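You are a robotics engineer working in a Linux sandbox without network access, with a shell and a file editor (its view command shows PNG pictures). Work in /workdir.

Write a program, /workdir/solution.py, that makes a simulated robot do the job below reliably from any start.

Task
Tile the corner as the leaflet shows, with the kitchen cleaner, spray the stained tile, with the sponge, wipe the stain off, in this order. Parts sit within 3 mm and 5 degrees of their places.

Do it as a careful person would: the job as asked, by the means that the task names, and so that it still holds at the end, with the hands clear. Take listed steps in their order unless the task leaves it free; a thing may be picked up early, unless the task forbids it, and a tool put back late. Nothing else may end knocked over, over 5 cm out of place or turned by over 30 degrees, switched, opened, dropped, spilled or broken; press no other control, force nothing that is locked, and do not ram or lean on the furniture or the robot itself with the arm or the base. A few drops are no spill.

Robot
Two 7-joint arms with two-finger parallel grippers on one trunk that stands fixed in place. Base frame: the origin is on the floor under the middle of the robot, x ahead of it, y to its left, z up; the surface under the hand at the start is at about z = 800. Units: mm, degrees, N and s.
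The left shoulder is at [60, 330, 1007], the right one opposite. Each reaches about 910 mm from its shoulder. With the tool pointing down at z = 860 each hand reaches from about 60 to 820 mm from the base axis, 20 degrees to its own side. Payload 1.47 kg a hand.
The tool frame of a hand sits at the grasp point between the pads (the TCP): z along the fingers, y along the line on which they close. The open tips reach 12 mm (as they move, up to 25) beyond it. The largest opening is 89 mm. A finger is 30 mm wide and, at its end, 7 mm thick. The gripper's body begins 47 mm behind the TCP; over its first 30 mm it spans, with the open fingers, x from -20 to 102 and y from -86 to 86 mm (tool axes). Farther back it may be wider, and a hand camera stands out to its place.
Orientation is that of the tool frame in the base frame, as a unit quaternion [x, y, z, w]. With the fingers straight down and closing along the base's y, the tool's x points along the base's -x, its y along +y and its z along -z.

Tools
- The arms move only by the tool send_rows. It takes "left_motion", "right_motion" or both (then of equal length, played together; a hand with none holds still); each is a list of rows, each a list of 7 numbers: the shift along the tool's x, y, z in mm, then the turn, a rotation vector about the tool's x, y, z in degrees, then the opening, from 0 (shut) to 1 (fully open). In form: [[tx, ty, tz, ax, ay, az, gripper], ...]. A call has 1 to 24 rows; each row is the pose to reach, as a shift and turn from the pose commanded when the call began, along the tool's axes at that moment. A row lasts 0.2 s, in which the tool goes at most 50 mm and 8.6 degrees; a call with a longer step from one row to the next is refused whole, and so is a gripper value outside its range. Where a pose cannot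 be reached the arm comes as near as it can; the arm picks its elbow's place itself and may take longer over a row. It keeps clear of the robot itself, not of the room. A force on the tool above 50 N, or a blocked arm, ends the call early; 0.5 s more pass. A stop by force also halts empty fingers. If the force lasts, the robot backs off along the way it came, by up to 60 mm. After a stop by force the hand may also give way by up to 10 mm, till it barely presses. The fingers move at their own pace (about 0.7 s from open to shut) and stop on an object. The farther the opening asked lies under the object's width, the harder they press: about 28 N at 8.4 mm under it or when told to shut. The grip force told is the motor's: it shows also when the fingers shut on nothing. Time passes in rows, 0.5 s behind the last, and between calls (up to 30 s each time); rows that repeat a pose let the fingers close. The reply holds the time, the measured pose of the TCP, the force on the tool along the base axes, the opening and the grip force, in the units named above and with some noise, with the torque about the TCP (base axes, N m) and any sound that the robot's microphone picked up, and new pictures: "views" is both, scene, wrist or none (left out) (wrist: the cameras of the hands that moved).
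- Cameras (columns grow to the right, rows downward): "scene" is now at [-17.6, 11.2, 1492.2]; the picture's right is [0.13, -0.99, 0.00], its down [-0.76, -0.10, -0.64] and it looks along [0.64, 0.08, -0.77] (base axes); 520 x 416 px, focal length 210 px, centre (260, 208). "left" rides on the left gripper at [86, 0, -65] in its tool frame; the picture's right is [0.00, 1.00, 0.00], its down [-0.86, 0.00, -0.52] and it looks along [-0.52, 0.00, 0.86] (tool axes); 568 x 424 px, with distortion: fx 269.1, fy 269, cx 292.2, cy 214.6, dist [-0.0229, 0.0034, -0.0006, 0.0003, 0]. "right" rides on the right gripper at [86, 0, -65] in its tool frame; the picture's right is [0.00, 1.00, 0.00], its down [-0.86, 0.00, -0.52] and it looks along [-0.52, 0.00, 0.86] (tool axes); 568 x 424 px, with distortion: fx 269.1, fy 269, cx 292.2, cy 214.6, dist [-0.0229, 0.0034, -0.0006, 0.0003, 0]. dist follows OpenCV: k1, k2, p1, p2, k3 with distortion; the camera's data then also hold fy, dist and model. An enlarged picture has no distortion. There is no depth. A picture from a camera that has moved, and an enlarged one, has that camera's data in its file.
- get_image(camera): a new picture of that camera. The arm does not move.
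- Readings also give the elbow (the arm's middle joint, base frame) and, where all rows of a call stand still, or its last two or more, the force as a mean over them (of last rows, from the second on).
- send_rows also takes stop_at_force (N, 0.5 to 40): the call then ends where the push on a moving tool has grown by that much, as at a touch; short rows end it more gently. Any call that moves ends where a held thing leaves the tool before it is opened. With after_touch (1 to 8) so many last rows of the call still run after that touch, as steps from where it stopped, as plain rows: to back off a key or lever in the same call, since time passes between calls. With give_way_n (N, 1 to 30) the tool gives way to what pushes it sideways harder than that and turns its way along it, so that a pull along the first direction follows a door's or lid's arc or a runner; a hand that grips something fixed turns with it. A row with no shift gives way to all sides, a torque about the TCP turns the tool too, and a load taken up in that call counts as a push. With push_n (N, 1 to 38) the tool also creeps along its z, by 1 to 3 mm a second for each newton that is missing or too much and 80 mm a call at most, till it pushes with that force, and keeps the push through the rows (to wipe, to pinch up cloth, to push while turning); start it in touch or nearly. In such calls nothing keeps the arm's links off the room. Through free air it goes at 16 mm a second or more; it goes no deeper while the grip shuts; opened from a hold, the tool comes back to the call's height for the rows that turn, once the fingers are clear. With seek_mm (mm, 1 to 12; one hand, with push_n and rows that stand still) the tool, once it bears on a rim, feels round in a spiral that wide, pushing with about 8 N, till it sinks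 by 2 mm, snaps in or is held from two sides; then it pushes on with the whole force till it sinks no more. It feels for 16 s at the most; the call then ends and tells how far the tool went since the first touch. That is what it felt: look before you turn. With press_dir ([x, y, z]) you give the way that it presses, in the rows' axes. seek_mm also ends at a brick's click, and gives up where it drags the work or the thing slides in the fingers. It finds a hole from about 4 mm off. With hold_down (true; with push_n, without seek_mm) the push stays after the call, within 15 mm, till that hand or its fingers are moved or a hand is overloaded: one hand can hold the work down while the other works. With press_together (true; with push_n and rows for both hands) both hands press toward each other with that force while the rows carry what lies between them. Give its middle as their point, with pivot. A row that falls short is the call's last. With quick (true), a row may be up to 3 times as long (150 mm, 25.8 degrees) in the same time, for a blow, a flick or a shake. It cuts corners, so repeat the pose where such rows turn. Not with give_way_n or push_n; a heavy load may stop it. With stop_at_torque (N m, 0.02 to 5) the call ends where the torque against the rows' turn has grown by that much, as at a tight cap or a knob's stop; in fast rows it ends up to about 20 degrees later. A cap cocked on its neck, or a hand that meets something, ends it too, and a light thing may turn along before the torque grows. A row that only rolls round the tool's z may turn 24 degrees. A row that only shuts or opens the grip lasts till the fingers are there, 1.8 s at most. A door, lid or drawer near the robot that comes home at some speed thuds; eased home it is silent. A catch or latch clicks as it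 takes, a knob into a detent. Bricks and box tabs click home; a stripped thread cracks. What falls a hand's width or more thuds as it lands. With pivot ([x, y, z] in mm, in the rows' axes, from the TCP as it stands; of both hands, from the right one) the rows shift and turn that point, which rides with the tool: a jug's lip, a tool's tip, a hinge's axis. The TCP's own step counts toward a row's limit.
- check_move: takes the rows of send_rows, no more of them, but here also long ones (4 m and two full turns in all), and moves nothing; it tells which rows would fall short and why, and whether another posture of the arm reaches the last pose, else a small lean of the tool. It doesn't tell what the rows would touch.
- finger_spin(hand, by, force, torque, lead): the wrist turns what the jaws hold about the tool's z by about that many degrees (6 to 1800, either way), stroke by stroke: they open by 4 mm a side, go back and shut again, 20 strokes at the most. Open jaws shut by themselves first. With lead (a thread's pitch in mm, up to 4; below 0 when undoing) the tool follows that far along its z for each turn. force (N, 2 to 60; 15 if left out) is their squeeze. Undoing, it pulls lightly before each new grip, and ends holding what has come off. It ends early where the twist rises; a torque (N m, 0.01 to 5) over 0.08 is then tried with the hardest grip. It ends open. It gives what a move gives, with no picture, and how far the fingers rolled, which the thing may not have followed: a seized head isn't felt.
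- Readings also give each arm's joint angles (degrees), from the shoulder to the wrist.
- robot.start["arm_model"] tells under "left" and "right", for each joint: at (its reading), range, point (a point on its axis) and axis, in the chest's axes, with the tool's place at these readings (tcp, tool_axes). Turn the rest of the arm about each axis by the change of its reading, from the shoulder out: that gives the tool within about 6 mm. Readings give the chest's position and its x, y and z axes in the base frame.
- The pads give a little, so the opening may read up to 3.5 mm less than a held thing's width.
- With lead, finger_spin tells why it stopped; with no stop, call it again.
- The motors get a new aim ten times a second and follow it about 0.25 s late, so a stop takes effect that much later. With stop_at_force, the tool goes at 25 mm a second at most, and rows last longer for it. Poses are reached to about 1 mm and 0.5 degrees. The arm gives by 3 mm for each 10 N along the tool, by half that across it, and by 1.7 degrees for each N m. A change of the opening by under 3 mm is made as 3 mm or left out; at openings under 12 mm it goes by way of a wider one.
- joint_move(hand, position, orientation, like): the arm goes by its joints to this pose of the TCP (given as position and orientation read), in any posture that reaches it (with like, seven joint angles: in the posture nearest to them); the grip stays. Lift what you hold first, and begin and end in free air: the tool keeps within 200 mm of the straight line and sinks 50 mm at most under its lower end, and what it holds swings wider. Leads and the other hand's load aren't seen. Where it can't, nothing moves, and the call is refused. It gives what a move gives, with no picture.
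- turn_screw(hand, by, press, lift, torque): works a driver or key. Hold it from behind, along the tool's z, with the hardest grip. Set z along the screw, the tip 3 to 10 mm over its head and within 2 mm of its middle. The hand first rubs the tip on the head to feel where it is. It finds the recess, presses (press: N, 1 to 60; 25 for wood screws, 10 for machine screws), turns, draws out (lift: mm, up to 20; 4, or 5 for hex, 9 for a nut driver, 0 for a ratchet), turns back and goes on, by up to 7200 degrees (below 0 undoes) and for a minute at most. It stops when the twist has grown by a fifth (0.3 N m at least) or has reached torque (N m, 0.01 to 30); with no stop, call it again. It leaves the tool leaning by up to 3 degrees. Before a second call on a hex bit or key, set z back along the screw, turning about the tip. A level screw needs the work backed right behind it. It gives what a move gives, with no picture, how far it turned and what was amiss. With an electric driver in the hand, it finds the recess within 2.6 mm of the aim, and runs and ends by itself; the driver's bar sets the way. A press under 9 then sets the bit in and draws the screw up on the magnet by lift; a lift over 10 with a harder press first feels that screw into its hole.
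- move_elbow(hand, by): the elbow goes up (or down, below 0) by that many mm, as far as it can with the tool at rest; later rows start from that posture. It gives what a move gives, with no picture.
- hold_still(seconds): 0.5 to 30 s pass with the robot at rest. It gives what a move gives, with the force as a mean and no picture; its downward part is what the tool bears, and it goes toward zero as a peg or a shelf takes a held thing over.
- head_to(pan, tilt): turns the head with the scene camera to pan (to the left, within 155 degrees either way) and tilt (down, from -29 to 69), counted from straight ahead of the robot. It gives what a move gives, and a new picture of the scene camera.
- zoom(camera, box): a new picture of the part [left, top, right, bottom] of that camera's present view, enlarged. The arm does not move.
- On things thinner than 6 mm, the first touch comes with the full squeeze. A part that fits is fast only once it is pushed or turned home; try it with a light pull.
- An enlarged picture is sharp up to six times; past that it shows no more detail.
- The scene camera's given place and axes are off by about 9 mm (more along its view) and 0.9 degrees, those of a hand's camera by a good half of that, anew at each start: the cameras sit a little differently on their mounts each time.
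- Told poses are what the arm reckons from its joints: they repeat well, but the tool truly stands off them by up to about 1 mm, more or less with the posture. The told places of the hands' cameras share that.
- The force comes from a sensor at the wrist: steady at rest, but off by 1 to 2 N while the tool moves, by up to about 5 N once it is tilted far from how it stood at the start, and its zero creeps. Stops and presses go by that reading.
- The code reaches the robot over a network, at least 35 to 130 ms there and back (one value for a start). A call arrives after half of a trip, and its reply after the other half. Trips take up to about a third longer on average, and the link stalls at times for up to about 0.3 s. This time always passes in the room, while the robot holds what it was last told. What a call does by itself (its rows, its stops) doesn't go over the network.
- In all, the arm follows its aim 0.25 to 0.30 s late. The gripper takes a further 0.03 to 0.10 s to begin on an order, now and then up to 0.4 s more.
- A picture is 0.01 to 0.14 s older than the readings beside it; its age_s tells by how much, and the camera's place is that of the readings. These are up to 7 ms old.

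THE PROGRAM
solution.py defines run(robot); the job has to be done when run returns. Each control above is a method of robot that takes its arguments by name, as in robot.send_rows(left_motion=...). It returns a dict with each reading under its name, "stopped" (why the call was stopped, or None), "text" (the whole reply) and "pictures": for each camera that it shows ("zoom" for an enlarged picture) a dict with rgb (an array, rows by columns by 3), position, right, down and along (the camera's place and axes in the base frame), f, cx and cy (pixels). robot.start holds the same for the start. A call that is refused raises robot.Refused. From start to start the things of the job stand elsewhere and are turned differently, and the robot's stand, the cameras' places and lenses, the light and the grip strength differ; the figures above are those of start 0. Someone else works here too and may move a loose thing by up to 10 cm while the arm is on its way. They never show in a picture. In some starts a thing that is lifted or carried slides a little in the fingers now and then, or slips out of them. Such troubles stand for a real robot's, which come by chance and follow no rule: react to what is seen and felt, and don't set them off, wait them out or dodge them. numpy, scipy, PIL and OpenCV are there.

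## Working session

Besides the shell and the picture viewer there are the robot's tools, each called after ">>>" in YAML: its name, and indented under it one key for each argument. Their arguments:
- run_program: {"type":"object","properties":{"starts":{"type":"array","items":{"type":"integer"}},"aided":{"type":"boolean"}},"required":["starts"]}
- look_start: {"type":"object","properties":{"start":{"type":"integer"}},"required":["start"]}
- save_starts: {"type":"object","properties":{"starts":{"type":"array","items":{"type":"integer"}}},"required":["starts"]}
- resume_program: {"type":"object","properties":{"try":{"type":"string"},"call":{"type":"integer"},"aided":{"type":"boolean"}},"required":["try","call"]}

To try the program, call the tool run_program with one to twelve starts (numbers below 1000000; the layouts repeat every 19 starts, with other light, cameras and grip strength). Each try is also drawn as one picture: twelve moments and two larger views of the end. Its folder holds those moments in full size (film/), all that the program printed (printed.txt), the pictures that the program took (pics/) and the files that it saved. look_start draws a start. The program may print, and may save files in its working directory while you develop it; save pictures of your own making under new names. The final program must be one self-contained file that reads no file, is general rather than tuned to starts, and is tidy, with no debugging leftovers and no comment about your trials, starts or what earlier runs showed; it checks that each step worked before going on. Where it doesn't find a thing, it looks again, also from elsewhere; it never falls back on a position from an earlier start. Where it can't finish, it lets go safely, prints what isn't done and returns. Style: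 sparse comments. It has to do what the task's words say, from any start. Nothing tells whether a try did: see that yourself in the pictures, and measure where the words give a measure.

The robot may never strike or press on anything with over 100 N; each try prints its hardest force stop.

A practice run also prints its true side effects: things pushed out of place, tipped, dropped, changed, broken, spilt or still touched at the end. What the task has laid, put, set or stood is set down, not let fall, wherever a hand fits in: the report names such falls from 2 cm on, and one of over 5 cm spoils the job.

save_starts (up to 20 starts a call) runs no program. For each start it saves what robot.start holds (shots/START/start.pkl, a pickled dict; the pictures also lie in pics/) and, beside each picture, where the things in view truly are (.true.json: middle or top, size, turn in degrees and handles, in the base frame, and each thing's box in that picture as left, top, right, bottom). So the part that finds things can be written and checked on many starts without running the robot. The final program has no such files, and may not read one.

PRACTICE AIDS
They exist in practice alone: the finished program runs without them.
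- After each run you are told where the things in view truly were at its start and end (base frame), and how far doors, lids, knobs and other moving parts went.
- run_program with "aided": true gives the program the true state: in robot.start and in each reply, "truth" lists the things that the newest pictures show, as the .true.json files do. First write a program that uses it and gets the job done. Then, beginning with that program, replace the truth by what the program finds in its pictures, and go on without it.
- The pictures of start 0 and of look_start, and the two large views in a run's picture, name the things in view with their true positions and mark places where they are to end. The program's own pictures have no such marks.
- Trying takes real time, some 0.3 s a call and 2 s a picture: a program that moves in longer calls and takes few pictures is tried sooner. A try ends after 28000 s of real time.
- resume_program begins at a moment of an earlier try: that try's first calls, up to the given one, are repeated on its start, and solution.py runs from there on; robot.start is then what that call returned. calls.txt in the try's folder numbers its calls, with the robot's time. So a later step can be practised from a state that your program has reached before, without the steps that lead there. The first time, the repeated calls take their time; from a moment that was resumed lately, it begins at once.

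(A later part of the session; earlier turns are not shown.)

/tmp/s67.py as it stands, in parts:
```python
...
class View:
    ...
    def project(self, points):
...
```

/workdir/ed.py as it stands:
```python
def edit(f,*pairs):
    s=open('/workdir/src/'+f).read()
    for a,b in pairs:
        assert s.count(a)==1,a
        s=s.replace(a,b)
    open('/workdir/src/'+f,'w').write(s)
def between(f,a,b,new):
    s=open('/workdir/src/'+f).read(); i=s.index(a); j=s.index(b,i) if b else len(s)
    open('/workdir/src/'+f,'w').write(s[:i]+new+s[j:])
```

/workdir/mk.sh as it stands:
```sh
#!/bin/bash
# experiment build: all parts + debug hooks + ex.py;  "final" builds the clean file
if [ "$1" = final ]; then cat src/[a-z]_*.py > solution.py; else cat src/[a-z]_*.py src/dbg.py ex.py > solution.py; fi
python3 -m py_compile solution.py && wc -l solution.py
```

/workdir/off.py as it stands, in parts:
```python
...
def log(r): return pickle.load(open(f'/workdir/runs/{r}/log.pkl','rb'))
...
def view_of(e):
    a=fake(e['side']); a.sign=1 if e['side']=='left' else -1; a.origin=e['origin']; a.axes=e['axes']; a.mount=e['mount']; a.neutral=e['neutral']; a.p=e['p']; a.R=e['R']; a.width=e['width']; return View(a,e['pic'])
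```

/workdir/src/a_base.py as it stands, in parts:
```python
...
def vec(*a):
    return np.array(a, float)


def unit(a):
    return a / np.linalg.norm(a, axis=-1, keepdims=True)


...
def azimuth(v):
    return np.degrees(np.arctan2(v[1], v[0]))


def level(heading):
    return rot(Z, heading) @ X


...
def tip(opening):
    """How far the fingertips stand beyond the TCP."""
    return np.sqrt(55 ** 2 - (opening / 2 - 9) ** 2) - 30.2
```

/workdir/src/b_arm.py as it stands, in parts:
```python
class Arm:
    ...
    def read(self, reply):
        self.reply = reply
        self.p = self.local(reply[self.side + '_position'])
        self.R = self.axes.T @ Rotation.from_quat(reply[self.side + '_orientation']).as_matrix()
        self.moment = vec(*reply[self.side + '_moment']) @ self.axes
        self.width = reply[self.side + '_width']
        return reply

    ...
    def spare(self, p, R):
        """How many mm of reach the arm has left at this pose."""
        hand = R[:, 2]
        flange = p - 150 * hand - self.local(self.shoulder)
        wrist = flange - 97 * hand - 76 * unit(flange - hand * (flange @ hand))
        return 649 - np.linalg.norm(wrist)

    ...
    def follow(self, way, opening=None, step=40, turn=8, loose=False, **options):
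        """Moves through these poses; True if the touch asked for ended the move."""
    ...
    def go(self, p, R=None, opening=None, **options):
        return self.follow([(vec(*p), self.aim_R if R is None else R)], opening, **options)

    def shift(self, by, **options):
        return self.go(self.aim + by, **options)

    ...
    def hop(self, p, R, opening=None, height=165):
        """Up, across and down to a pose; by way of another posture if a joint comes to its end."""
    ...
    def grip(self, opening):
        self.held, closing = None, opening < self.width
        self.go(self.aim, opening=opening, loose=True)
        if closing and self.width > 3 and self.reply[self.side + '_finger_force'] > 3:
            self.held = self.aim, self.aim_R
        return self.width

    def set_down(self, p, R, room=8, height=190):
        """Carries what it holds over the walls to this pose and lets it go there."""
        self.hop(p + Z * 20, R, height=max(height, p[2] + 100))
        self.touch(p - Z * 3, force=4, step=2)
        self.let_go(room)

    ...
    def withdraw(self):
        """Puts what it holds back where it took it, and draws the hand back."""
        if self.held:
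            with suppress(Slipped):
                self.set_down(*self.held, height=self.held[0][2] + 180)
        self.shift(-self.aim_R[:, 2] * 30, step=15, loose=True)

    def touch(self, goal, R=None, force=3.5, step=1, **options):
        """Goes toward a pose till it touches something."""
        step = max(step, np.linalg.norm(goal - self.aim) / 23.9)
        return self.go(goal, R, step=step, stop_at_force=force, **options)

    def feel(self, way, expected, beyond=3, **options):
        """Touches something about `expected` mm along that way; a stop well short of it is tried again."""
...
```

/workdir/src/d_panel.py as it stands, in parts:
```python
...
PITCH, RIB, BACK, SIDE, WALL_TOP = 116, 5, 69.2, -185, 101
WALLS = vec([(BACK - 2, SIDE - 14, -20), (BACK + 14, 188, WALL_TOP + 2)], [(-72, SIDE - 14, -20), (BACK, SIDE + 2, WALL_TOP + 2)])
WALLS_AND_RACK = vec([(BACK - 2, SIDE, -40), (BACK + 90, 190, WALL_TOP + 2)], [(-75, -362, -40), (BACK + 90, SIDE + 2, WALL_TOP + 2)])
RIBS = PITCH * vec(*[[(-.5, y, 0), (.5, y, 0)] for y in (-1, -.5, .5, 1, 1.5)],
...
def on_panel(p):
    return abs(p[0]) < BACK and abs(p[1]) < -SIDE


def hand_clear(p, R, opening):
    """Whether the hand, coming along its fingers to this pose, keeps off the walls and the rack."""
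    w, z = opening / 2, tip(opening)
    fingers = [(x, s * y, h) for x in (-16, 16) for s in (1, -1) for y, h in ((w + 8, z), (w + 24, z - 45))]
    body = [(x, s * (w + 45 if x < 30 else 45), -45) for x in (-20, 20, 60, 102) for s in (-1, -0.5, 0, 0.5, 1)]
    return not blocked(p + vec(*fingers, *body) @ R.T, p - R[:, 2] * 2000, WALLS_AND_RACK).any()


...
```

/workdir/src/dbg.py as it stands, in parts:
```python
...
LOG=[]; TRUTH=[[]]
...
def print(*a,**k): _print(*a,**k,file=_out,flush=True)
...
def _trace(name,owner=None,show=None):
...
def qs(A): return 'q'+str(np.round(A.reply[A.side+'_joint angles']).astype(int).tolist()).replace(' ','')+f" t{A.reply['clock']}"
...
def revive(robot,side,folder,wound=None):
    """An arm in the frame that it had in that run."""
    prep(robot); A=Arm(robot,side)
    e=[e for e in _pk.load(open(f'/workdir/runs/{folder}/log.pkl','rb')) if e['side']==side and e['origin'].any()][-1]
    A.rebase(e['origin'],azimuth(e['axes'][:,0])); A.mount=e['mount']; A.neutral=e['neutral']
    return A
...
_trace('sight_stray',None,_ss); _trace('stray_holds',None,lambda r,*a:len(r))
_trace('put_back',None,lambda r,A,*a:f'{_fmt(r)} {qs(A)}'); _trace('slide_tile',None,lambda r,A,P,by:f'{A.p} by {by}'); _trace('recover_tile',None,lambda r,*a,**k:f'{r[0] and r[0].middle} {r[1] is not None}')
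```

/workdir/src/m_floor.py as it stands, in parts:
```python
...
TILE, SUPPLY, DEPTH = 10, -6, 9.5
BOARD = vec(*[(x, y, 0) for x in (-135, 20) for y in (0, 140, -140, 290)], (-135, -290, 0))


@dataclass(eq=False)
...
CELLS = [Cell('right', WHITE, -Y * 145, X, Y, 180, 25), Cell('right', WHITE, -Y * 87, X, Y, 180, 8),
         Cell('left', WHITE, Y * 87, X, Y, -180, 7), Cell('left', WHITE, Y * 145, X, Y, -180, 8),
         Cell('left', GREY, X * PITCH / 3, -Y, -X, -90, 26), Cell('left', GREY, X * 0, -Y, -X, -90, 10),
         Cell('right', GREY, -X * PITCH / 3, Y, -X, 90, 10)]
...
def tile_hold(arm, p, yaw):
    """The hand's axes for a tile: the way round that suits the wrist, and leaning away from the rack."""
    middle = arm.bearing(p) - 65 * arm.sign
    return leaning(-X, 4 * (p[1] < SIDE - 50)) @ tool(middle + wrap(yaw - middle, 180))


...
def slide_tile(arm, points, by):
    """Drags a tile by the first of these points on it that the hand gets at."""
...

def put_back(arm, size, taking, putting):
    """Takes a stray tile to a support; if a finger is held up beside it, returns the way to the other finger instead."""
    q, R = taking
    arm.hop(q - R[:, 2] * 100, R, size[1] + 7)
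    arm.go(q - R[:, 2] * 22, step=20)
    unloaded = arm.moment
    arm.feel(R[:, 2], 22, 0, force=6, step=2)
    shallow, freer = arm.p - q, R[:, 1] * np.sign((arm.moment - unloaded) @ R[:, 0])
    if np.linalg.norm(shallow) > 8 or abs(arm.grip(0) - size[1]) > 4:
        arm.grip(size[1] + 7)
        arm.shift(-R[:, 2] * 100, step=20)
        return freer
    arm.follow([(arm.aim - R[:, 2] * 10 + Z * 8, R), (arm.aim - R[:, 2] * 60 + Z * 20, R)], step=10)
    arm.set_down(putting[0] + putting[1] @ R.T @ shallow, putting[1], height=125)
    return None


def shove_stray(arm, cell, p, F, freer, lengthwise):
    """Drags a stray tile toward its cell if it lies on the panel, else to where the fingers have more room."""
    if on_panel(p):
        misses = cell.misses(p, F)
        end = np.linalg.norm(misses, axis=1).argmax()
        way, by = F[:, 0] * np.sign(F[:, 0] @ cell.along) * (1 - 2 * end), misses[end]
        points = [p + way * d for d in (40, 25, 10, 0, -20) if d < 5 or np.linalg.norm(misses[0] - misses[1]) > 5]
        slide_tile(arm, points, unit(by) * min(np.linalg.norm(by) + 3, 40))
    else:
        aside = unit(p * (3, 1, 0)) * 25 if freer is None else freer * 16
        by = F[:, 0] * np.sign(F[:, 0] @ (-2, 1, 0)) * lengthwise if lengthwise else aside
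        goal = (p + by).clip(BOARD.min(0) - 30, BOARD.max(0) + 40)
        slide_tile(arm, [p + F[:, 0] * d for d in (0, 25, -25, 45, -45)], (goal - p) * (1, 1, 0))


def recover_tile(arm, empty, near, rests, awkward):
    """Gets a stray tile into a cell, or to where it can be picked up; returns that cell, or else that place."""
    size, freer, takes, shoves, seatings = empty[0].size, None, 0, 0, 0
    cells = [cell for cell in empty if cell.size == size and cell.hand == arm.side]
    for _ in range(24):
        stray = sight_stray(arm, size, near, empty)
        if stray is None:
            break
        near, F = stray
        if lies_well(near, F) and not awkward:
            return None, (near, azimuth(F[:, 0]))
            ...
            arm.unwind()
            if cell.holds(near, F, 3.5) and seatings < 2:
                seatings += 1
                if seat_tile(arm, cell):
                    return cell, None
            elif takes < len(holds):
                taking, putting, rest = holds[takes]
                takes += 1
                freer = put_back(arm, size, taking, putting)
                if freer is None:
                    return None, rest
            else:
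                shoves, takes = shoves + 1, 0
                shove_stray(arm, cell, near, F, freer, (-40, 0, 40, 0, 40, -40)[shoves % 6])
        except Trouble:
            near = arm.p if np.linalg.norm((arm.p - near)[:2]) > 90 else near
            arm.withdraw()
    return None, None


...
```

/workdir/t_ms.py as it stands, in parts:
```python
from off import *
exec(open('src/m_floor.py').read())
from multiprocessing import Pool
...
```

```bash
cd /workdir && cat src/p_cleaner.py src/q_sponge.py; cat s3.sh sd.sh sm.sh; ls runs/079_start225; grep -n "" runs/079_start225/dbg.txt | wc -l
```

```text
COUNTER, GLAZE = -35, BACK - THICK
SHELF, STAIN, NOZZLE, TRIGGER = vec(390, -400, COUNTER), vec(GLAZE, 0, 38), vec(58, 0, 259), vec(15, 0, 204)
READY = 25  # The nozzle's heading at which the right hand gets round the bottle from behind.


@dataclass
class Thing:
    """Where a thing was last seen, and where it was first taken from."""
    p: np.ndarray
    yaw: float = 0
    home: tuple = None

    def taken(self):
        self.home = self.home or (self.p, self.yaw)

    def is_at(self, p, yaw, period=360):
        return np.linalg.norm(self.p - p) < 20 and abs(wrap(self.yaw - yaw, period)) < 12


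@dataclass
class Grasp:
    """A hold on the cleaner, in its own frame: the origin under its neck, x along its nozzle."""
    point: np.ndarray
    angle: float
    pitch: float
    opening: float
    width: float
    roll: float = 0

    def at(self, foot, heading):
        return foot + rot(Z, heading) @ self.point, tool(heading + self.angle, self.pitch)

    def way_in(self, arm, foot, heading):
        p, R = self.at(foot, heading)
        steep = tool(heading + self.angle + self.roll / 3, 60 + self.roll / 2)
        above = arm.within(vec(*(p - R[:, 2] * 130)[:2], foot[2] + 345), steep)
        return [(above, steep), *[(p - R[:, 2] * 110 + Z * 50, R)] * int(self.pitch < 35), (p - R[:, 2] * 75, R)]


def by_collar(angle):
    return Grasp(Z * 208 - level(angle) * 15, angle, 42, 43, 31)


def by_head(angle, pitch):
    return Grasp(Z * 256 - level(angle) * 8, angle, pitch, 60, 24)


BY_BODY = Grasp(vec(-16, 0, 112), 0, 15, 89, 56, -60)  # Held here, the bottle balances when it is tipped.


def sight_cleaner(arm, near, distance=230):
    """The foot and heading of the cleaner, seen from two sides and from close by."""
    for offset in ((0, 0, 0), (-30, 130, 0), (-30, -130, 0), (-150, 0, 0)):
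        foot = near + offset
        for _ in range(4):
            target = foot + Z * 235
            views = [arm.look_from(*gaze(target, tool(arm.bearing(target) + side, 50), distance, 21), height=foot[2] + 330)
                     for side in (24, -24)]
            found = spot_cleaner(views, foot, (150, 170))
            if found is None:
                break
            old, foot = foot, vec(*found[0][:2], near[2])
            if distance < 300 and np.linalg.norm(foot - old) < 25:
                return foot, found[1]
            distance = 230
        distance = 330
    raise Trouble('the kitchen cleaner was not found standing')


def take_cleaner(arm, grasp, cleaner):
    above, *way = grasp.way_in(arm, cleaner.p, cleaner.yaw)
    arm.swing(*above, grasp.roll)
    arm.follow(way, grasp.opening, step=30)
    p, R = grasp.at(cleaner.p, cleaner.yaw)
    if arm.touch(p, R, force=4, step=5) or abs(arm.grip(0) - grasp.width) > 4:
        raise Slipped('the cleaner could not be taken')
    cleaner.taken()
    arm.go(p + Z * 16, step=8)


def leave_cleaner(arm, grasp):
    arm.grip(grasp.opening)
    heading = heading_of(arm.aim_R) - grasp.angle
    out = grasp.way_in(arm, arm.aim - rot(Z, heading) @ grasp.point, heading)[::-1]
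    arm.go(*out[0], step=12)
    arm.follow(out[1:], step=30)


def set_cleaner(arm, grasp, foot, heading):
    p, R = grasp.at(foot, heading)
    arm.go(p + Z * 30, R, step=12, turn=5)
    if not arm.touch(p - Z * 12, force=6):
        raise Trouble('the cleaner found nothing to stand on')
    arm.grip(grasp.opening)
    # The bottle may have slid down till its head rests on the fingers.
    arm.touch(p, force=6)
    leave_cleaner(arm, grasp)


def carry_cleaner(arm, grasp, cleaner, goal):
    """Takes the cleaner to another foot and heading, over the walls if that is far."""
    take_cleaner(arm, grasp, cleaner)
    (p, P), (q, Q) = grasp.at(cleaner.p, cleaner.yaw), grasp.at(*goal)
    if np.linalg.norm(p - q) > 150:
        high = WALL_TOP + 40 + grasp.point[2]
        over = [vec(*(r - level(arm.bearing(r)) * 50 * (foot[2] < 0))[:2], high) for r, foot in ((p, cleaner.p), (q, goal[0]))]
        arm.follow([(p + Z * 60, P), (over[0], P), (over[1], Q), (q + Z * 60, Q)], step=20, turn=4)
    set_cleaner(arm, grasp, *goal)


def far_grasp(arm, foot, heading):
    """How to hold the cleaner at arm's length: by its collar from the side, where the head is out of the way, else by its head."""
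    angle = wrap(arm.bearing(foot) - heading)
    if 45 < abs(angle) < 125:
        return by_collar(np.sign(angle) * 95)
    return by_head(180 * (abs(angle) > 90), 40)


def nearer(foot):
    """A place on the panel where the hand reaches round the cleaner more easily."""
    return vec(foot[0], max(foot[1] - 60, -100), TILE)


def next_move(arm, foot, heading, goal, wanted):
    """The grasp, foot and heading that bring the cleaner nearer to its goal. On the panel the hand keeps to easy headings."""
    if foot[2] == COUNTER:
        grasp = far_grasp(arm, foot, heading)
        if goal[2] == COUNTER:
            return grasp, goal, wanted
        off = wrap(arm.bearing(goal) + 28 - grasp.angle - wanted)
        return (grasp, goal, wanted) if abs(off) < 58 else (grasp, nearer(goal), wanted + off - np.sign(off) * 58)
    if goal[2] == COUNTER:
        grasp = far_grasp(arm, goal, wanted)
        off = wrap(arm.bearing(foot) + 28 - grasp.angle - heading)
        if abs(off) < 70:
            return grasp, goal, wanted
        goal, wanted = nearer(foot), heading + off - np.sign(off) * 56
    angle = min((0, 180), key=lambda a: max(abs(wrap(h + a - arm.bearing(goal))) for h in (heading, wanted)))
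    return by_head(angle, 60), goal, wanted


def bring_cleaner(arm, cleaner, goal, wanted):
    """Moves the cleaner till it is seen standing at the goal with about the wanted heading."""
    for _ in range(10):
        if cleaner.is_at(goal, wanted):
            return
        grasp, *to = next_move(arm, cleaner.p, cleaner.yaw, goal, wanted)
        try:
            carry_cleaner(arm, grasp, cleaner, to)
            near = to[0]
        except Slipped:
            near = min(cleaner.p, to[0], key=lambda p: np.linalg.norm((p - arm.p)[:2]))
            leave_cleaner(arm, grasp)
        cleaner.p, cleaner.yaw = sight_cleaner(arm, near)
    raise Trouble('the cleaner could not be brought to its place')


def squeeze(arm, p, R):
    """Works the trigger at this pose; tells how often it clicked."""
    back, clicks = arm.aim, 0
    if not arm.touch(p, R, force=8, step=8):
        for _ in range(4):
            arm.grip(0)
            clicks += 'click' in arm.reply['text']
            arm.grip(76)
    arm.go(back, step=20)
    return clicks


def spray(right, left, cleaner):
    """Tips the cleaner toward the stain with one hand while the other works its trigger; tells how often it sprayed."""
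    B = rot(Z, np.degrees(np.arcsin((right.origin[1] - 75) / 350))) @ rot(Y, 50)
    tipped, grasp, clicks = STAIN - B @ (NOZZLE + X * 190), BY_BODY, 0
    take_cleaner(right, grasp, cleaner)
    p, R = grasp.at(cleaner.p, cleaner.yaw)
    aside = vec(p[0] - 120, (tipped + B @ grasp.point)[1] - 15, 185), tool(10, 35)
    right.follow([(p + Z * 35, R), aside, (tipped + B @ grasp.point, B @ tool(0, grasp.pitch))], step=15, turn=4)
    Q = B @ tool(-90, 20)
    q = tipped + B @ TRIGGER - Q[:, 2] * 10
    way = [(q - Q[:, 2] * 120 + Z * 100, tool(-100, 70)), (q - Q[:, 2] * 95, Q)]
    try:
        left.follow(way, 80)
        for _ in range(4):
            found = spot_held(left.look(), tipped, B)
            if found is None:
                break
            grasp = replace(grasp, point=(right.aim - found[0]) @ B @ rot(Y, found[1]), pitch=grasp.pitch - found[1])
            right.go(tipped + B @ grasp.point, B @ tool(0, grasp.pitch), step=5, turn=2)
            if np.linalg.norm(found[0] + B @ rot(Y, found[1]) @ TRIGGER - tipped - B @ TRIGGER) < 6:
                clicks += squeeze(left, q, Q)
            if clicks > 2:
                break
    finally:
        left.go(*way[0])
        left.park()
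        if right.held:
            p, R = grasp.at(cleaner.p, cleaner.yaw)
            right.follow([aside, (p + Z * 35, R)], step=15, turn=4)
            set_cleaner(right, grasp, cleaner.p, cleaner.yaw)
    return clicks


def spray_stain(right, left, cleaner):
    """Fetches the cleaner onto the tiled floor, where it can be taken by its body, sprays and puts it back."""
    cleaner.p, cleaner.yaw = sight_cleaner(right, cleaner.p, 330)
    stand, clicks = vec(-6, np.clip(40 - right.origin[1], -60, 100), TILE), 0
    for _ in range(4):
        bring_cleaner(right, cleaner, stand, READY)
        try:
            clicks += spray(right, left, cleaner)
        except Slipped:
            leave_cleaner(right, BY_BODY)
        cleaner.p, cleaner.yaw = sight_cleaner(right, stand)
        if clicks > 2:
            break
    bring_cleaner(right, cleaner, *cleaner.home)
    if not clicks:
        raise Trouble('the cleaner would not spray')


SPONGE = 90, 60, 32


def sight_sponge(arm, near):
    """The middle of the sponge's top and its yaw."""
    for offset in ((0, 0, 0), (-20, 110, 0), (-20, -110, 0), (110, 0, 0), (-110, 0, 0)):
        p = near + offset
        for _ in range(4):
            view = arm.look_from(*gaze(p, tool(arm.bearing(p), 45), 380), height=260)
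            found = spot_sponge(view, p, (190, 190))
            if found is None:
                break
            old, p = p, found[0]
            if np.linalg.norm(p - old) < 25:
                return found
    raise Trouble('the sponge was not found')


def sponge_hold(arm, top, yaw, cleaner):
    """The hand's pose on the sponge: tipped back, which lifts the camera over the wall, and leaning away from the cleaner."""
    away = (top - cleaner) * (1, 1, 0)
    bearing = arm.bearing(top) - 45
    R = leaning(unit(away), np.clip((150 - np.linalg.norm(away)) / 2.5, 0, 12)) @ tool(bearing + wrap(yaw - bearing, 180), 65)
    return top - Z * 20 - R[:, 2] * tip(45), R


def scrub(arm):
    """Rubs the end of the sponge to and fro over the stain."""
    R = tool(0, 65)
    p = vec(GLAZE - SPONGE[0] / 2, 0, TILE + 4 + SPONGE[2] - 20) - R[:, 2] * tip(45)
    arm.hop(p - X * 16, R, height=190)
    if not arm.feel(X, 16, 14, force=3):
        raise Slipped('the sponge did not meet the tile')
    for _ in range(2):
        strokes = [(0, 35, 0), (0, -35, 0), (0, -35, 11), (0, 35, 11), (0, 35, 22), (0, -35, 22), (0, 0, 0)]
        start = vec(arm.aim[0], *p[1:])
        arm.follow([(start + d, R) for d in strokes], step=18, push_n=6, press_dir=(R.T @ X).tolist())
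    arm.go(p - X * 30 + Z * 20, R, step=15)
    arm.shift(-X * 5)


def wipe_stain(arm, sponge, cleaner):
    """Takes the sponge, scrubs the stain and lays the sponge back, till it is seen lying there."""
    near, wiped = sponge.p, False
    for _ in range(7):
        sponge.p, sponge.yaw = sight_sponge(arm, near)
        if wiped and sponge.is_at(*sponge.home, 180):
            return
        p, R = sponge_hold(arm, sponge.p, sponge.yaw, cleaner.p)
        try:
            arm.hop(p + Z * 45, R, 74, height=190)
            if arm.touch(p, force=8, step=5) or not (arm.grip(42) and arm.held):
                raise Slipped('the sponge could not be taken')
            sponge.taken()
            arm.shift(Z * 45, step=10)
            if not wiped:
                scrub(arm)
                wiped = True
            near, yaw = sponge.home
            turn = rot(Z, wrap(yaw - sponge.yaw, 180))
            arm.set_down(near + turn @ (p - sponge.p), turn @ R, 30)
        except Slipped:
            near = vec(*arm.p[:2], (TILE if on_panel(arm.p) else COUNTER) + SPONGE[2])
            arm.let_go()
    raise Trouble('the sponge could not be handled')


def stain_left(arm):
    view = arm.look_from(vec(-70, 0, 105), tool(180))
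    return stain(view, vec(GLAZE, 0, SEATED_TOP - HEIGHT / 2), vec(-Y, Z, -X).T)


def clean_tile(right, left):
    cleaner, sponge = Thing(SHELF), Thing(vec(240, -335, COUNTER + SPONGE[2]))
    for _ in range(3):
        spray_stain(right, left, cleaner)
        wipe_stain(right, sponge, cleaner)
        right_skirting(right, Slot(vec(BACK, 0, RIB), -X, Y))
        if stain_left(right) < STAINED:
            return
    raise Trouble('the stain would not come off')


#!/bin/bash
# one short block per try
for r in "$@"; do echo "== $r $(tail -1 $r/printed.txt 2>/dev/null | cut -c1-150)"; grep "RAISED\|sight_stray\|put_back\|slide_tile\|seat_tile F\|pick_tile None\|carry_cleaner\|squeeze\|spot_held\|scrub\| stain \|None$" $r/dbg.txt | grep -v "spot_\(st\|sp\|cl\).*None\|probe" | sed 's/ *feel [A-Za-z]* *[-0-9.]*//g;s/  */ /g;s/ q \?\[.*//;s/\.[0-9]*\([] ]\)/\1/g;s/\[ /[/g;s/carry_cleaner angle/C/;s/ ---//;s/squeeze \([0-9]\).*/sq\1/;s/scrub None.*/scrub/;s/spot_held/H/;s/ stain / s/;s/sight_stray/S/' | tr '\n' ';' | cut -c1-${W:-700}; echo; done
#!/bin/bash
for r in "$@"; do echo == $r; grep "DROP\|sight_stray\|put_back\|slide_tile\|seat_tile F\|RAISED\|=====\|Error\|pick_tile None\|stray_holds 0" $r/dbg.txt | grep -v "Slipped('test\|sight_stray None.*t0$" | sed 's/  */ /g;s/ *feel [A-Za-z]* / f/g;s/sight_stray/S/;s/q \?\[.*//;s/\.[0-9]\?\([] ]\)/\1/g;s/\[ /[/g;s/ \]/]/g;s/put_back/PB/;s/slide_tile.*by/slide/;s/tile_floor//;s/ ======/=/;s/TRUE \[[^]]*\]//' | tr '\n' ';' | sed 's/; DROP/\nDROP/g' | cut -c1-${W:-420}; echo; done
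#!/bin/bash
# compact view of a debug log
grep -v "probe [89]\.[0-9]* for\|^   *loose_tiles\|spot_\|probe -[5-7]\.\|probe 83[45]\.\|seat_tile True\|sight_skirting\|seat_skirting True" $1/dbg.txt | sed 's/  */ /g' | cut -c1-${2:-150}
calls.txt
dbg.txt
film
film.png
log.pkl
pics
printed.txt
q.pkl
solution.py
785
```

```bash
cd /workdir && grep -n "sight_stray\|put_back\|slide_tile\|RAISED\|recover_tile\|=====" runs/079_start225/dbg.txt | sed 's/  */ /g;s/q\[.*\] t/t/' | cut -c1-150 > /tmp/a.txt; wc -l /tmp/a.txt; head -40 /tmp/a.txt; echo ...; tail -32 /tmp/a.txt
```

```text
382 /tmp/a.txt
20: tile_floor [ -0. -145. -0.] ======
30: tile_floor [ -0. -87. -0.] ======
40: tile_floor [ 0. 87. 0.] ======
50: tile_floor [ 0. 145. 0.] ======
61: tile_floor [38.7 0. 0. ] ======
71: tile_floor [0. 0. 0.] ======
77: lay_tile RAISED Slipped('the right hand lost what it held') [-41.4 -24.8 68.1] q [52, 24, -6, 97, -1, 59, -42] 522.5
78: sight_stray [-86.9 -17.5 -12.6] y90 r-27 p-1 None #30
80: feel True -8.9 put_back [-0.9 -0. -0.4] t551.7
81: sight_stray [-87.1 -17.9 -13.6] y90 r-27 p-0 None #33
83: feel True -10.2 put_back [-0.9 -0. -0.4] t581.1
84: sight_stray [-87.1 -18. -12.7] y90 r-27 p0 None #35
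86: feel True -8.9 put_back [ 0.9 -0. 0.4] t608.9
87: sight_stray [-87.3 -17.8 -12.6] y90 r-28 p-1 None #37
89: slide_tile [-75.7 -18.3 106.2] by [14.9 -0. 0. ]
90: sight_stray [-88.5 -17.7 -14. ] y90 r-24 p-0 None #39
92: feel True -10.9 put_back [0.9 0. 0.3] t665.4
93: sight_stray [-88.4 -17.5 -13.5] y90 r-25 p-0 None #41
95: feel True -10.2 put_back [ 0.9 -0. 0.3] t692.7
96: sight_stray [-88.5 -17.8 -14.3] y90 r-24 p-0 None #43
98: feel True -11.5 put_back [ 0.9 -0. 0.3] t720.3
99: sight_stray [-88.8 -17.7 -14.2] y90 r-25 p0 None #45
101: slide_tile [-91.1 21.5 104.3] by [-0.1 40. 0. ]
102: sight_stray [-88.6 -16.2 -13.7] y90 r-25 p-0 None #47
104: feel True -10.5 put_back [-0.9 0. -0.3] t776.0
105: sight_stray [-88.8 -16.3 -14.4] y90 r-24 p-0 None #49
107: feel True -11.6 put_back [-0.9 0. -0.3] t804.1
108: sight_stray [-88.8 -16.3 -13.9] y90 r-25 p-0 None #51
110: feel True -11.3 put_back [0.9 0. 0.3] t832.1
111: sight_stray [-88.6 -16.3 -14.4] y90 r-24 p-0 None #53
113: slide_tile [-76. -16.4 105.8] by [15.1 0. 0. ]
114: sight_stray [-88.5 -15.8 -13.9] y90 r-25 p-0 None #55
116: feel True -10.9 put_back [-0.9 0. -0.3] t889.4
117: sight_stray [-88.2 -16.1 -14. ] y90 r-26 p1 None #58
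119: feel True -10.1 put_back [-0.9 0. -0.3] t919.6
120: sight_stray [-88.5 -16. -13.6] y90 r-25 p-0 None #60
122: feel True -10.9 put_back [-0.9 -0. -0.3] t949.1
123: sight_stray [-88.7 -15.9 -13.7] y90 r-25 p0 None #62
125: slide_tile [-91.7 23.7 104.2] by [-0. 40. 0.]
126: sight_stray [-88.5 -14.5 -13.1] y90 r-25 p-0 None #64
...
658: sight_stray [-91.5 -11. -15. ] y90 r-20 p-0 None #426
660: feel True -12.2 put_back [-1. 0. -0.3] t5631.5
661: sight_stray [-91.4 -11.5 -14.7] y90 r-21 p2 None #428
663: feel True -11.0 put_back [-1. 0. -0.3] t5659.0
664: sight_stray [-91.6 -11.1 -13.9] y90 r-21 p0 None #430
666: feel True -11.9 put_back [-1. 0. -0.3] t5686.1
667: sight_stray [-91.2 -11. -14.4] y90 r-22 p1 None #432
669: slide_tile [-108.8 -11. 97.7] by [-15.3 0. -0. ]
670: sight_stray [-91.8 -10.7 -14.5] y90 r-21 p-0 None #434
672: feel True -11.9 put_back [-1. 0. -0.3] t5742.8
673: sight_stray [-91.5 -10.9 -15.3] y90 r-22 p-0 None #436
675: feel True -12.1 put_back [1. 0. 0.3] t5770.1
676: sight_stray [-91.3 -10.7 -14.6] y90 r-21 p-0 None #438
678: feel True -11.8 put_back [-1. -0. -0.3] t5797.8
679: sight_stray [-91.4 -10.9 -15.7] y90 r-20 p0 None #440
681: slide_tile [-93.5 29.1 103.5] by [-0.1 40. 0. ]
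682: sight_stray [-91.7 -9.6 -14.6] y90 r-20 p-0 None #442
684: feel True -12.2 put_back [-1. -0. -0.3] t5854.6
685: sight_stray [-91.5 -9.5 -14.5] y90 r-21 p-1 None #444
687: feel True -11.4 put_back [1. 0. 0.3] t5881.8
688: sight_stray [-91.7 -10.1 -14.4] y90 r-21 p1 None #446
690: feel True -12.2 put_back [-1. -0. -0.3] t5909.4
691: sight_stray [-91.5 -9.7 -15.6] y90 r-22 p-0 None #448
693: slide_tile [-108.3 -9.8 98. ] by [-15.3 -0. -0. ]
694: sight_stray [-91.9 -9.4 -14.5] y90 r-21 p-1 None #450
696: feel True -11.6 put_back [1. 0. 0.3] t5965.9
697: sight_stray [-91.9 -9.3 -14.5] y90 r-20 p-1 None #452
699: feel True -11.5 put_back [-1. -0. -0.3] t5993.9
700: sight_stray [-91.9 -9.4 -14.8] y90 r-21 p-1 None #454
702: feel True -4.5 put_back None t6033.6
703: recover_tile None True
713: tile_floor [-38.7 -0. -0. ] ======
```

```bash
cd /workdir && cat off.py mont.py | head -60; ls runs/079_start225/pics | sed -n 55,66p
```

```text
import pickle,time,types,sys,glob
src=''.join(open(f'/workdir/src/{f}').read() for f in sorted(__import__('os').listdir('/workdir/src')) if f[1]=='_' and f[0]<'m')
exec(src)
np.set_printoptions(precision=2,suppress=True,linewidth=170)
def fake(side):
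    a=Arm.__new__(Arm); a.side=side; a.origin=np.zeros(3); a.axes=np.eye(3); a.mount=np.zeros(6); a.neutral=np.zeros(3); return a
def mkview(a,l):
    a.p=a.local(l['p']); a.R=a.axes.T@l['R']; a.width=l['width']; return View(a,l['pic'])
RUNS=['029_start10','028_start16','029_start0','029_start2']
def log(r): return pickle.load(open(f'/workdir/runs/{r}/log.pkl','rb'))
def tr(L,name): return [t for l in L if l.get('truth') for t in l['truth'] if t['name']==name]
def calibrated(r,side,L=None):
    L=L or log(r); a=fake(side)
    V=[mkview(a,l) for l in L if l['side']==side and l['tag']=='calib']
    s,o,y=spot_panel(V[:1],835); o,y,q=fit_panel(a,V[:1],o,y,(8,4)); o,y,q=fit_panel(a,V,o,y,(12,8,4,2,1.5))
    a.origin=o; a.axes=rot(Z,y)
    v=mkview(a,[l for l in L if l['side']==side and l['tag']=='calib'][0])
    a.neutral=np.nanmedian(v.sample(grid(np.zeros(3),0,(50,160),4)),(0,1))
    return a
def glob_(a,p): return a.origin+a.axes@p
def view_of(e):
    a=fake(e['side']); a.sign=1 if e['side']=='left' else -1; a.origin=e['origin']; a.axes=e['axes']; a.mount=e['mount']; a.neutral=e['neutral']; a.p=e['p']; a.R=e['R']; a.width=e['width']; return View(a,e['pic'])
import sys,cv2,numpy as np,glob
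# usage: mont.py out cols scale flip files...
out,cols,sc,flip=sys.argv[1],int(sys.argv[2]),float(sys.argv[3]),int(sys.argv[4])
ims=[]
for f in sys.argv[5:]:
    im=cv2.imread(f)
    if flip and 'scene' not in f and 'film' not in f: im=im[::-1,::-1].copy()
    g=min(2.0,max(1,200/np.percentile(im,97)))
    im=np.clip(im*g,0,255).astype('uint8')
    c=np.zeros((430,570,3),'uint8'); s=min(570/im.shape[1],430/im.shape[0],1)
    if s<1: im=cv2.resize(im,None,fx=s,fy=s,interpolation=cv2.INTER_AREA)
    c[:im.shape[0],:im.shape[1]]=im[:430,:570]
    c=cv2.resize(c,None,fx=sc,fy=sc,interpolation=cv2.INTER_CUBIC if sc>1 else cv2.INTER_AREA)
    cv2.putText(c,f.split('/')[-1][:-4],(4,14),0,0.5,(0,255,255),1)
    ims.append(c)
while len(ims)%cols: ims.append(ims[0]*0)
cv2.imwrite(out,np.vstack([np.hstack(ims[i:i+cols]) for i in range(0,len(ims),cols)]))
1060_right.json
1060_right.png
1063_right.json
1063_right.png
1074_right.json
1074_right.png
1076_right.json
1076_right.png
1079_right.json
1079_right.png
107_right.json
107_right.png
```

```bash
cd /workdir && python3 - <<'E'
from off import *
L=log('079_start225')
ims=[]
for i in (28,29):
    im=L[i]['pic']['rgb'][:,:,::-1]
    print(L[i]['p'],L[i]['R'])
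    ims.append(cv2.resize(im,None,fx=1.5,fy=1.5,interpolation=cv2.INTER_CUBIC))
cv2.imwrite('v/a.png',np.hstack(ims))
E
```

```text
[-40.94 -46.2  179.35] [[-0.    1.    0.  ]
 [ 0.91  0.    0.42]
 [ 0.42  0.   -0.91]]
[-87.88 -17.8  126.55] [[-0.95 -0.18 -0.25]
 [-0.17  0.98 -0.04]
 [ 0.26  0.   -0.97]]
```

View /workdir/v/a.png

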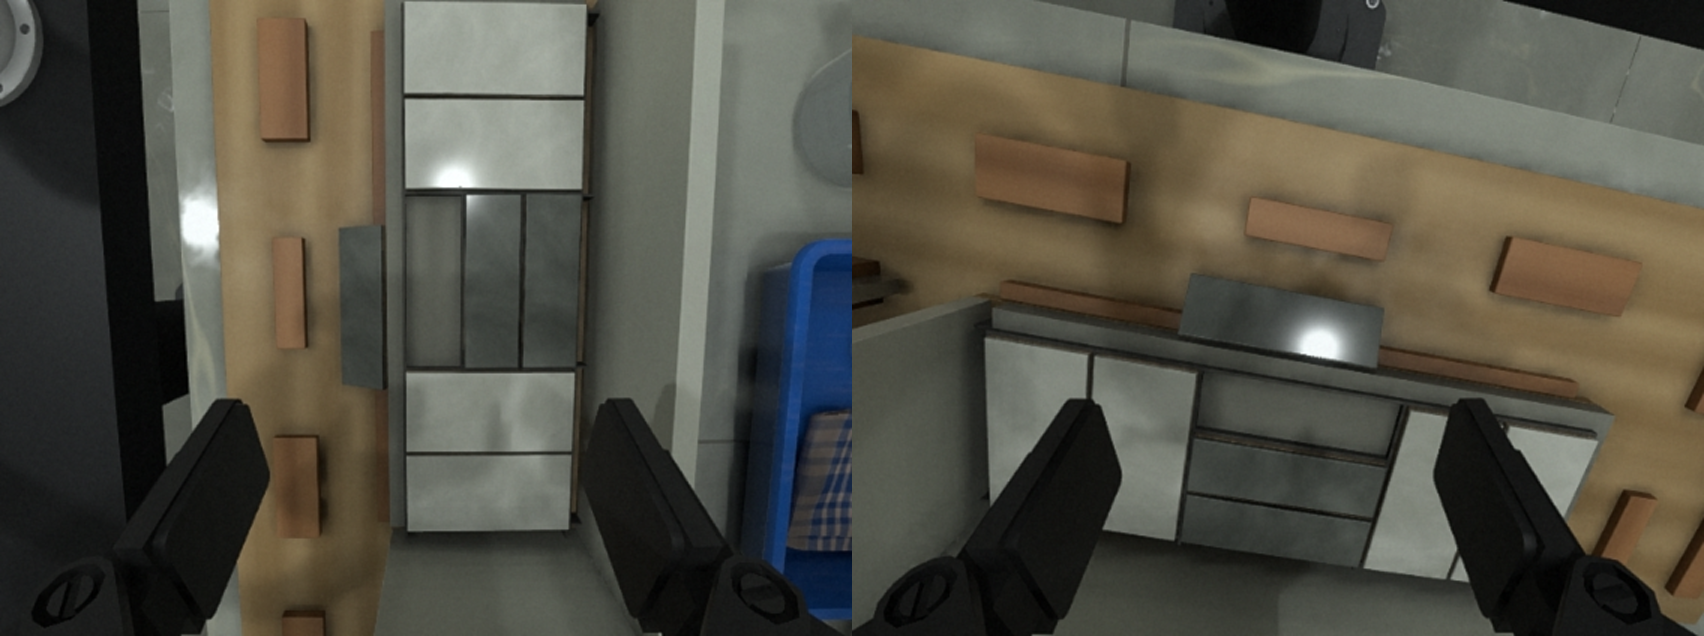

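```bash
cd /workdir && python3 - <<'E'
from off import *
L=log('079_start225')
V=[view_of(L[i]) for i in (28,29)]
def tri(a,b,g=vec(-80,0,-10)):
    uv=[vec(*a)/1.5-0.17,(vec(*b)-(852,0))/1.5-0.17]
    r=optimize.least_squares(lambda p:np.r_[V[0].project(p)-uv[0],V[1].project(p)-uv[1]],g); return r.x,np.abs(r.fun).max()
print('batten left end outer top',tri((371,32),(1576,381)))
print('G3 ped', tri((273,238),(1391,224)), tri((302,238),(1384,259)), tri((275,348),(1249,198)),tri((305,347),(1246,234)))
print('tile',tri((339,228),(1384,309)),tri((383,226),(1377,368)))
for i,v in enumerate(V):
  im=cv2.resize(L[28+i]['pic']['rgb'][:,:,::-1],None,fx=4,fy=4,interpolation=cv2.INTER_CUBIC)
  for (x,z,c) in ((-69,0,(0,0,255)),(-69,-16,(0,255,0)),(-80,-16,(255,0,0)),(-80,-24,(0,255,255))):
    for y in range(-200,201,10):
        u=(v.project(vec(x,y,z))+.5)*4; cv2.circle(im,(int(u[0]),int(u[1])),2,c,-1)
  if i==1: cv2.imwrite('v/a.png',im[650:1250,1000:2200])
E
grep -n "left the tool\|522\.\|523\." runs/079_start225/calls.txt | head -5 | cut -c1-200
```

```text
batten left end outer top (array([-80.87, 168.98, -17.47]), np.float64(0.5034325303057585))
G3 ped (array([-151.73,   31.11,  -16.6 ]), np.float64(0.3227664770476224)) (array([-132.07,   32.01,  -18.51]), np.float64(1.0317528873322601)) (array([-151.01,  -46.84,  -10.41]), np.float64(0.009139040574694945)) (array([-131.76,  -46.49,  -16.79]), np.float64(0.6436699080362303))
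tile (array([-104.55,   38.2 ,  -14.46]), np.float64(0.7849589894267126)) (array([-72.52,  38.76,  -2.28]), np.float64(1.5602687561236053))
272:272 522.5 s send_rows
273:273 523.5 s send_rows
798:798 1523.0 s send_rows
1324:1324 2523.9 s send_rows
1829:1829 3522.2 s send_rows
```

View /workdir/v/a.png

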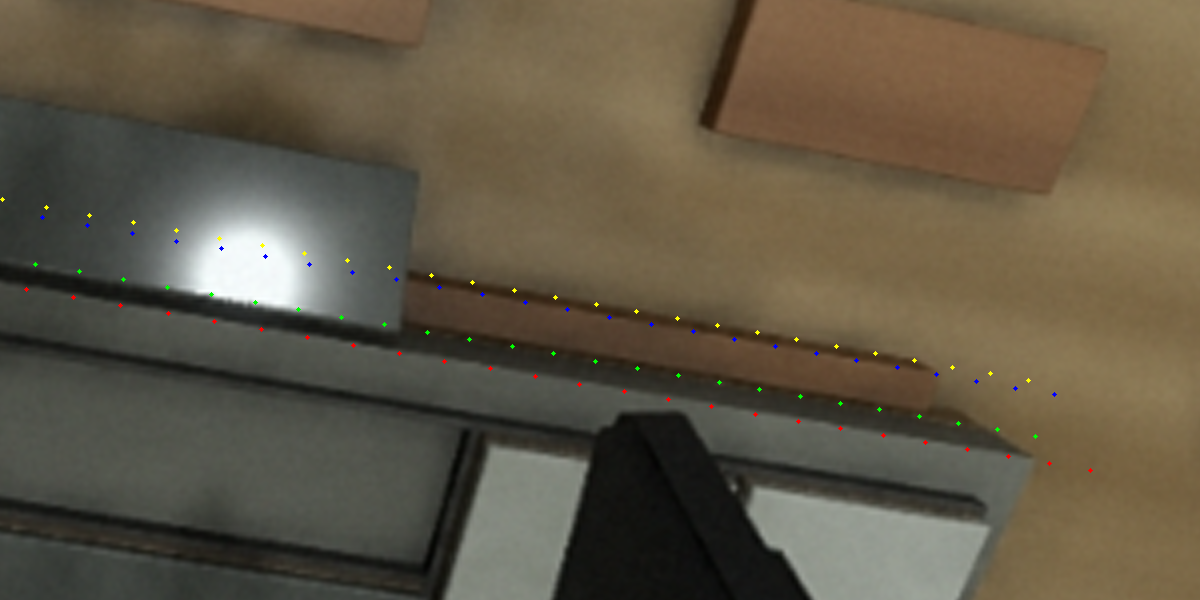

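```bash
cd /workdir && for r in runs/07[3-7]_*; do python3 - $r <<'E'
import sys,re
r=sys.argv[1]
try: L=open(r+'/dbg.txt').read().split('\n')
except: sys.exit()
last=None; pend=None; out=[]
for l in L:
    m=re.search(r'sight_stray \[\s*(\S+)\s+(\S+)\s+(\S+?)\s*\] y(\S+) r(\S+) p(\S+)',l)
    if m:
        cur=[round(float(x)) for x in m.groups()]
        if pend and not(abs(last[0])<69 and abs(last[1])<185): out.append(f'{last} by {pend} -> {[a-b for a,b in zip(cur,last)][:4]}')
        last=cur; pend=None
    m=re.search(r'slide_tile.*by \[(.*)\]',l)
    if m and last: pend=[round(float(x)) for x in m.group(1).split()][:2]
    if 'tile_floor' in l or 'DROP' in l: pend=None; last=None
if out: print(r,len(out)); print('\n'.join(out[:5]))
E
done; sed -n 268,276p runs/079_start225/calls.txt
```

```text
runs/075_start0 1
[-100, -100, 1, 89, 13, 0] by [1, -30] -> [2, -24, -3, 1]
runs/075_start13 4
[-10, 218, -22, -2, 0, 3] by [19, 23] -> [1, 1, 1, 0]
[-8, 216, -22, 1, -1, 3] by [20, 22] -> [1, 1, 0, 0]
[-5, 217, -25, 1, 1, 3] by [16, 25] -> [0, 0, 5, -179]
[-116, 270, -11, 0, -6, -2] by [25, 17] -> [1, 0, 0, 0]
runs/075_start8 11
[-136, -156, -1, 90, 0, -1] by [-29, -6] -> [-27, -6, 0, 0]
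[-163, -162, -1, 90, -2, 1] by [-1, -30] -> [-1, -30, 0, 0]
[-164, -192, -1, 90, -3, -1] by [-15, 26] -> [-37, 24, -19, -2]
[-201, -168, -20, 88, -17, 3] by [-30, -4] -> [-1, 0, 0, 0]
[-202, -168, -20, 88, -15, 3] by [-4, -30] -> [0, 0, 0, 0]
runs/076_start8 18
[-107, 173, -19, 92, 1, -3] by [16, 0] -> [1, 0, 1, -1]
[-107, 173, -19, 91, 0, -4] by [-17, 34] -> [0, 1, 0, 0]
[-107, 174, -20, 92, 0, -2] by [15, 35] -> [1, 1, 1, -1]
[-106, 175, -19, 91, 1, -3] by [16, 0] -> [0, 0, 1, 0]
[-106, 175, -18, 91, 2, -4] by [-15, -40] -> [0, -1, 0, 0]
runs/077_start13 6
[-86, 2, -14, 90, -29, 0] by [-15, 0] -> [-1, 0, 0, 0]
[-87, 2, -14, 90, -28, 0] by [0, 40] -> [0, 2, 0, 0]
[-87, 4, -14, 90, -26, 0] by [-15, 0] -> [0, 0, 0, 0]
[-87, 4, -15, 90, -26, 1] by [0, 40] -> [-1, 2, 1, 0]
[-88, 6, -14, 90, -26, 0] by [0, -40] -> [0, -2, -2, 0]
268 514.7 s send_rows
269 516.5 s send_rows
270 518.1 s send_rows
271 520.2 s send_rows
272 522.5 s send_rows
273 523.5 s send_rows
274 524.5 s send_rows
275 526.0 s send_rows
276 526.0 s get_image
```

```bash
cd /workdir && cat ed.py && python3 - <<'E'
from ed import *
f='src/m_floor.py'
between(f,'def put_back','def recover_tile','''def put_back(arm, size, taking, putting):
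    """Takes a stray tile to a support; False if a finger is held up beside it."""
    q, R = taking
    arm.hop(q - R[:, 2] * 100, R, size[1] + 7)
    arm.go(q - R[:, 2] * 22, step=20)
    arm.feel(R[:, 2], 22, 0, force=6, step=2)
    shallow = arm.p - q
    if np.linalg.norm(shallow) > 8 or abs(arm.grip(0) - size[1]) > 4:
        arm.grip(size[1] + 7)
        arm.shift(-R[:, 2] * 100, step=20)
        return False
    arm.follow([(arm.aim - R[:, 2] * 10 + Z * 8, R), (arm.aim - R[:, 2] * 60 + Z * 20, R)], step=10)
    arm.set_down(putting[0] + putting[1] @ R.T @ shallow, putting[1], height=125)
    return True


def drag_stray(arm, cell, p, F):
    """Drags a tile that lies on the panel toward its cell."""
    misses = cell.misses(p, F)
    end = np.linalg.norm(misses, axis=1).argmax()
    way, by = F[:, 0] * np.sign(F[:, 0] @ cell.along) * (1 - 2 * end), misses[end]
    points = [p + way * d for d in (40, 25, 10, 0, -20) if d < 5 or np.linalg.norm(misses[0] - misses[1]) > 5]
    slide_tile(arm, points, unit(by) * min(np.linalg.norm(by) + 3, 40))


def push_stray(arm, size, p, F, first):
    """Pushes a tile on the board by an end, slantwise, toward the free lane in front of the panel."""
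    off = (p - p.clip(-vec(BACK, -SIDE, 0), vec(BACK, -SIDE, 0))) * (1, 1, 0)
    across = level(azimuth(F[:, 0]) + 90)
    aside = across * np.clip((unit(off) * 55 - off) @ across, -35, 35)
    for end in vec(first, -first) * np.sign((p - LANE) @ F[:, 0]):
        out = unit(F[:, 0] * (end, end, 0))
        R, by = tile_hold(arm, p, azimuth(out)), aside - out * 45
        q = p + F @ (end * size[0] / 2, 0, -TILE / 2) + out * 20 + Z * (tip(0) - 4)
        if all(hand_clear(point, R, 0) and arm.spare(point + Z * 110, R) > 5 for point in (q, q + by)):
            arm.hop(q + Z * 90, R, 0, 125)
            arm.go(q + Z * 25, step=20)
            if arm.feel(-Z, 25, 0, force=5, step=2):
                arm.shift(Z * 2)
            arm.touch(arm.aim + by, force=10, step=2.5)
            arm.follow([(arm.aim - unit(by) * 4, R), (arm.aim - unit(by) * 4 + Z * 60, R)], step=12)
            return


''')
edit(f,('''    size, freer, takes, shoves, seatings = empty[0].size, None, 0, 0, 0''','''    size, takes, shoves, seatings = empty[0].size, 0, 0, 0'''),
('''                freer = put_back(arm, size, taking, putting)
                if freer is None:
                    return None, rest
            else:
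                shoves, takes = shoves + 1, 0
                shove_stray(arm, cell, near, F, freer, (-40, 0, 40, 0, 40, -40)[shoves % 6])
''','''                if put_back(arm, size, taking, putting):
                    return None, rest
            elif on_panel(near):
                takes = 0
                drag_stray(arm, cell, near, F)
            else:
                pushes, takes = pushes + 1, 0
                push_stray(arm, size, near, F, -1 if pushes % 3 == 2 else 1)
'''),('takes, shoves, seatings','takes, pushes, seatings'),
("(-135, -290, 0))\n","(-135, -290, 0))\nLANE = vec(-115, 70, 0)\n"))
edit('src/d_panel.py',('''WALLS_AND_RACK = vec([(BACK - 2, SIDE, -40), (BACK + 90, 190, WALL_TOP + 2)], [(-75, -362, -40), (BACK + 90, SIDE + 2, WALL_TOP + 2)])''',
'''IN_THE_WAY = vec([(BACK - 2, SIDE, -40), (BACK + 90, 190, WALL_TOP + 2)], [(-75, -362, -40), (BACK + 90, SIDE + 2, WALL_TOP + 2)],
                 [(-BACK, SIDE, -40), (BACK, -SIDE, -5)])'''),('2000, WALLS_AND_RACK','2000, IN_THE_WAY'),('keeps off the walls and the rack','keeps off the panel, its walls and the rack'))
edit('src/dbg.py',("_trace('put_back',None","_trace('push_stray',None,lambda r,A,*a:f'{A.p} {qs(A)}'); _trace('put_back',None"))
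E
cat > ex.py <<'E'
def run(robot):
  try:
    A=revive(robot,'right','079_start225')
    rests=[(vec(-142,-302,-6),90),(vec(-142,-155,-6),90),(vec(-142,139,-6),90)]
    near=A.p; A.withdraw()
    empty=[CELLS[-1]]
    filled,guess=recover_tile(A,empty,near,rests,False)
    print(filled,guess,qs(A))
  except Exception as e:
    import traceback; print(traceback.format_exc())
  finally: _pk.dump(LOG,open('log.pkl','wb'))
E
./mk.sh
```

```text
def edit(f,*pairs):
    s=open('/workdir/src/'+f).read()
    for a,b in pairs:
        assert s.count(a)==1,a
        s=s.replace(a,b)
    open('/workdir/src/'+f,'w').write(s)
def between(f,a,b,new):
    s=open('/workdir/src/'+f).read(); i=s.index(a); j=s.index(b,i) if b else len(s)
    open('/workdir/src/'+f,'w').write(s[:i]+new+s[j:])
1605 solution.pyTraceback (most recent call last):
  File "<stdin>", line 3, in <module>
  File "/workdir/ed.py", line 8, in between
    s=open('/workdir/src/'+f).read(); i=s.index(a); j=s.index(b,i) if b else len(s)
      ~~~~^^^^^^^^^^^^^^^^^^^
FileNotFoundError: [Errno 2] No such file or directory: '/workdir/src/src/m_floor.py'
```

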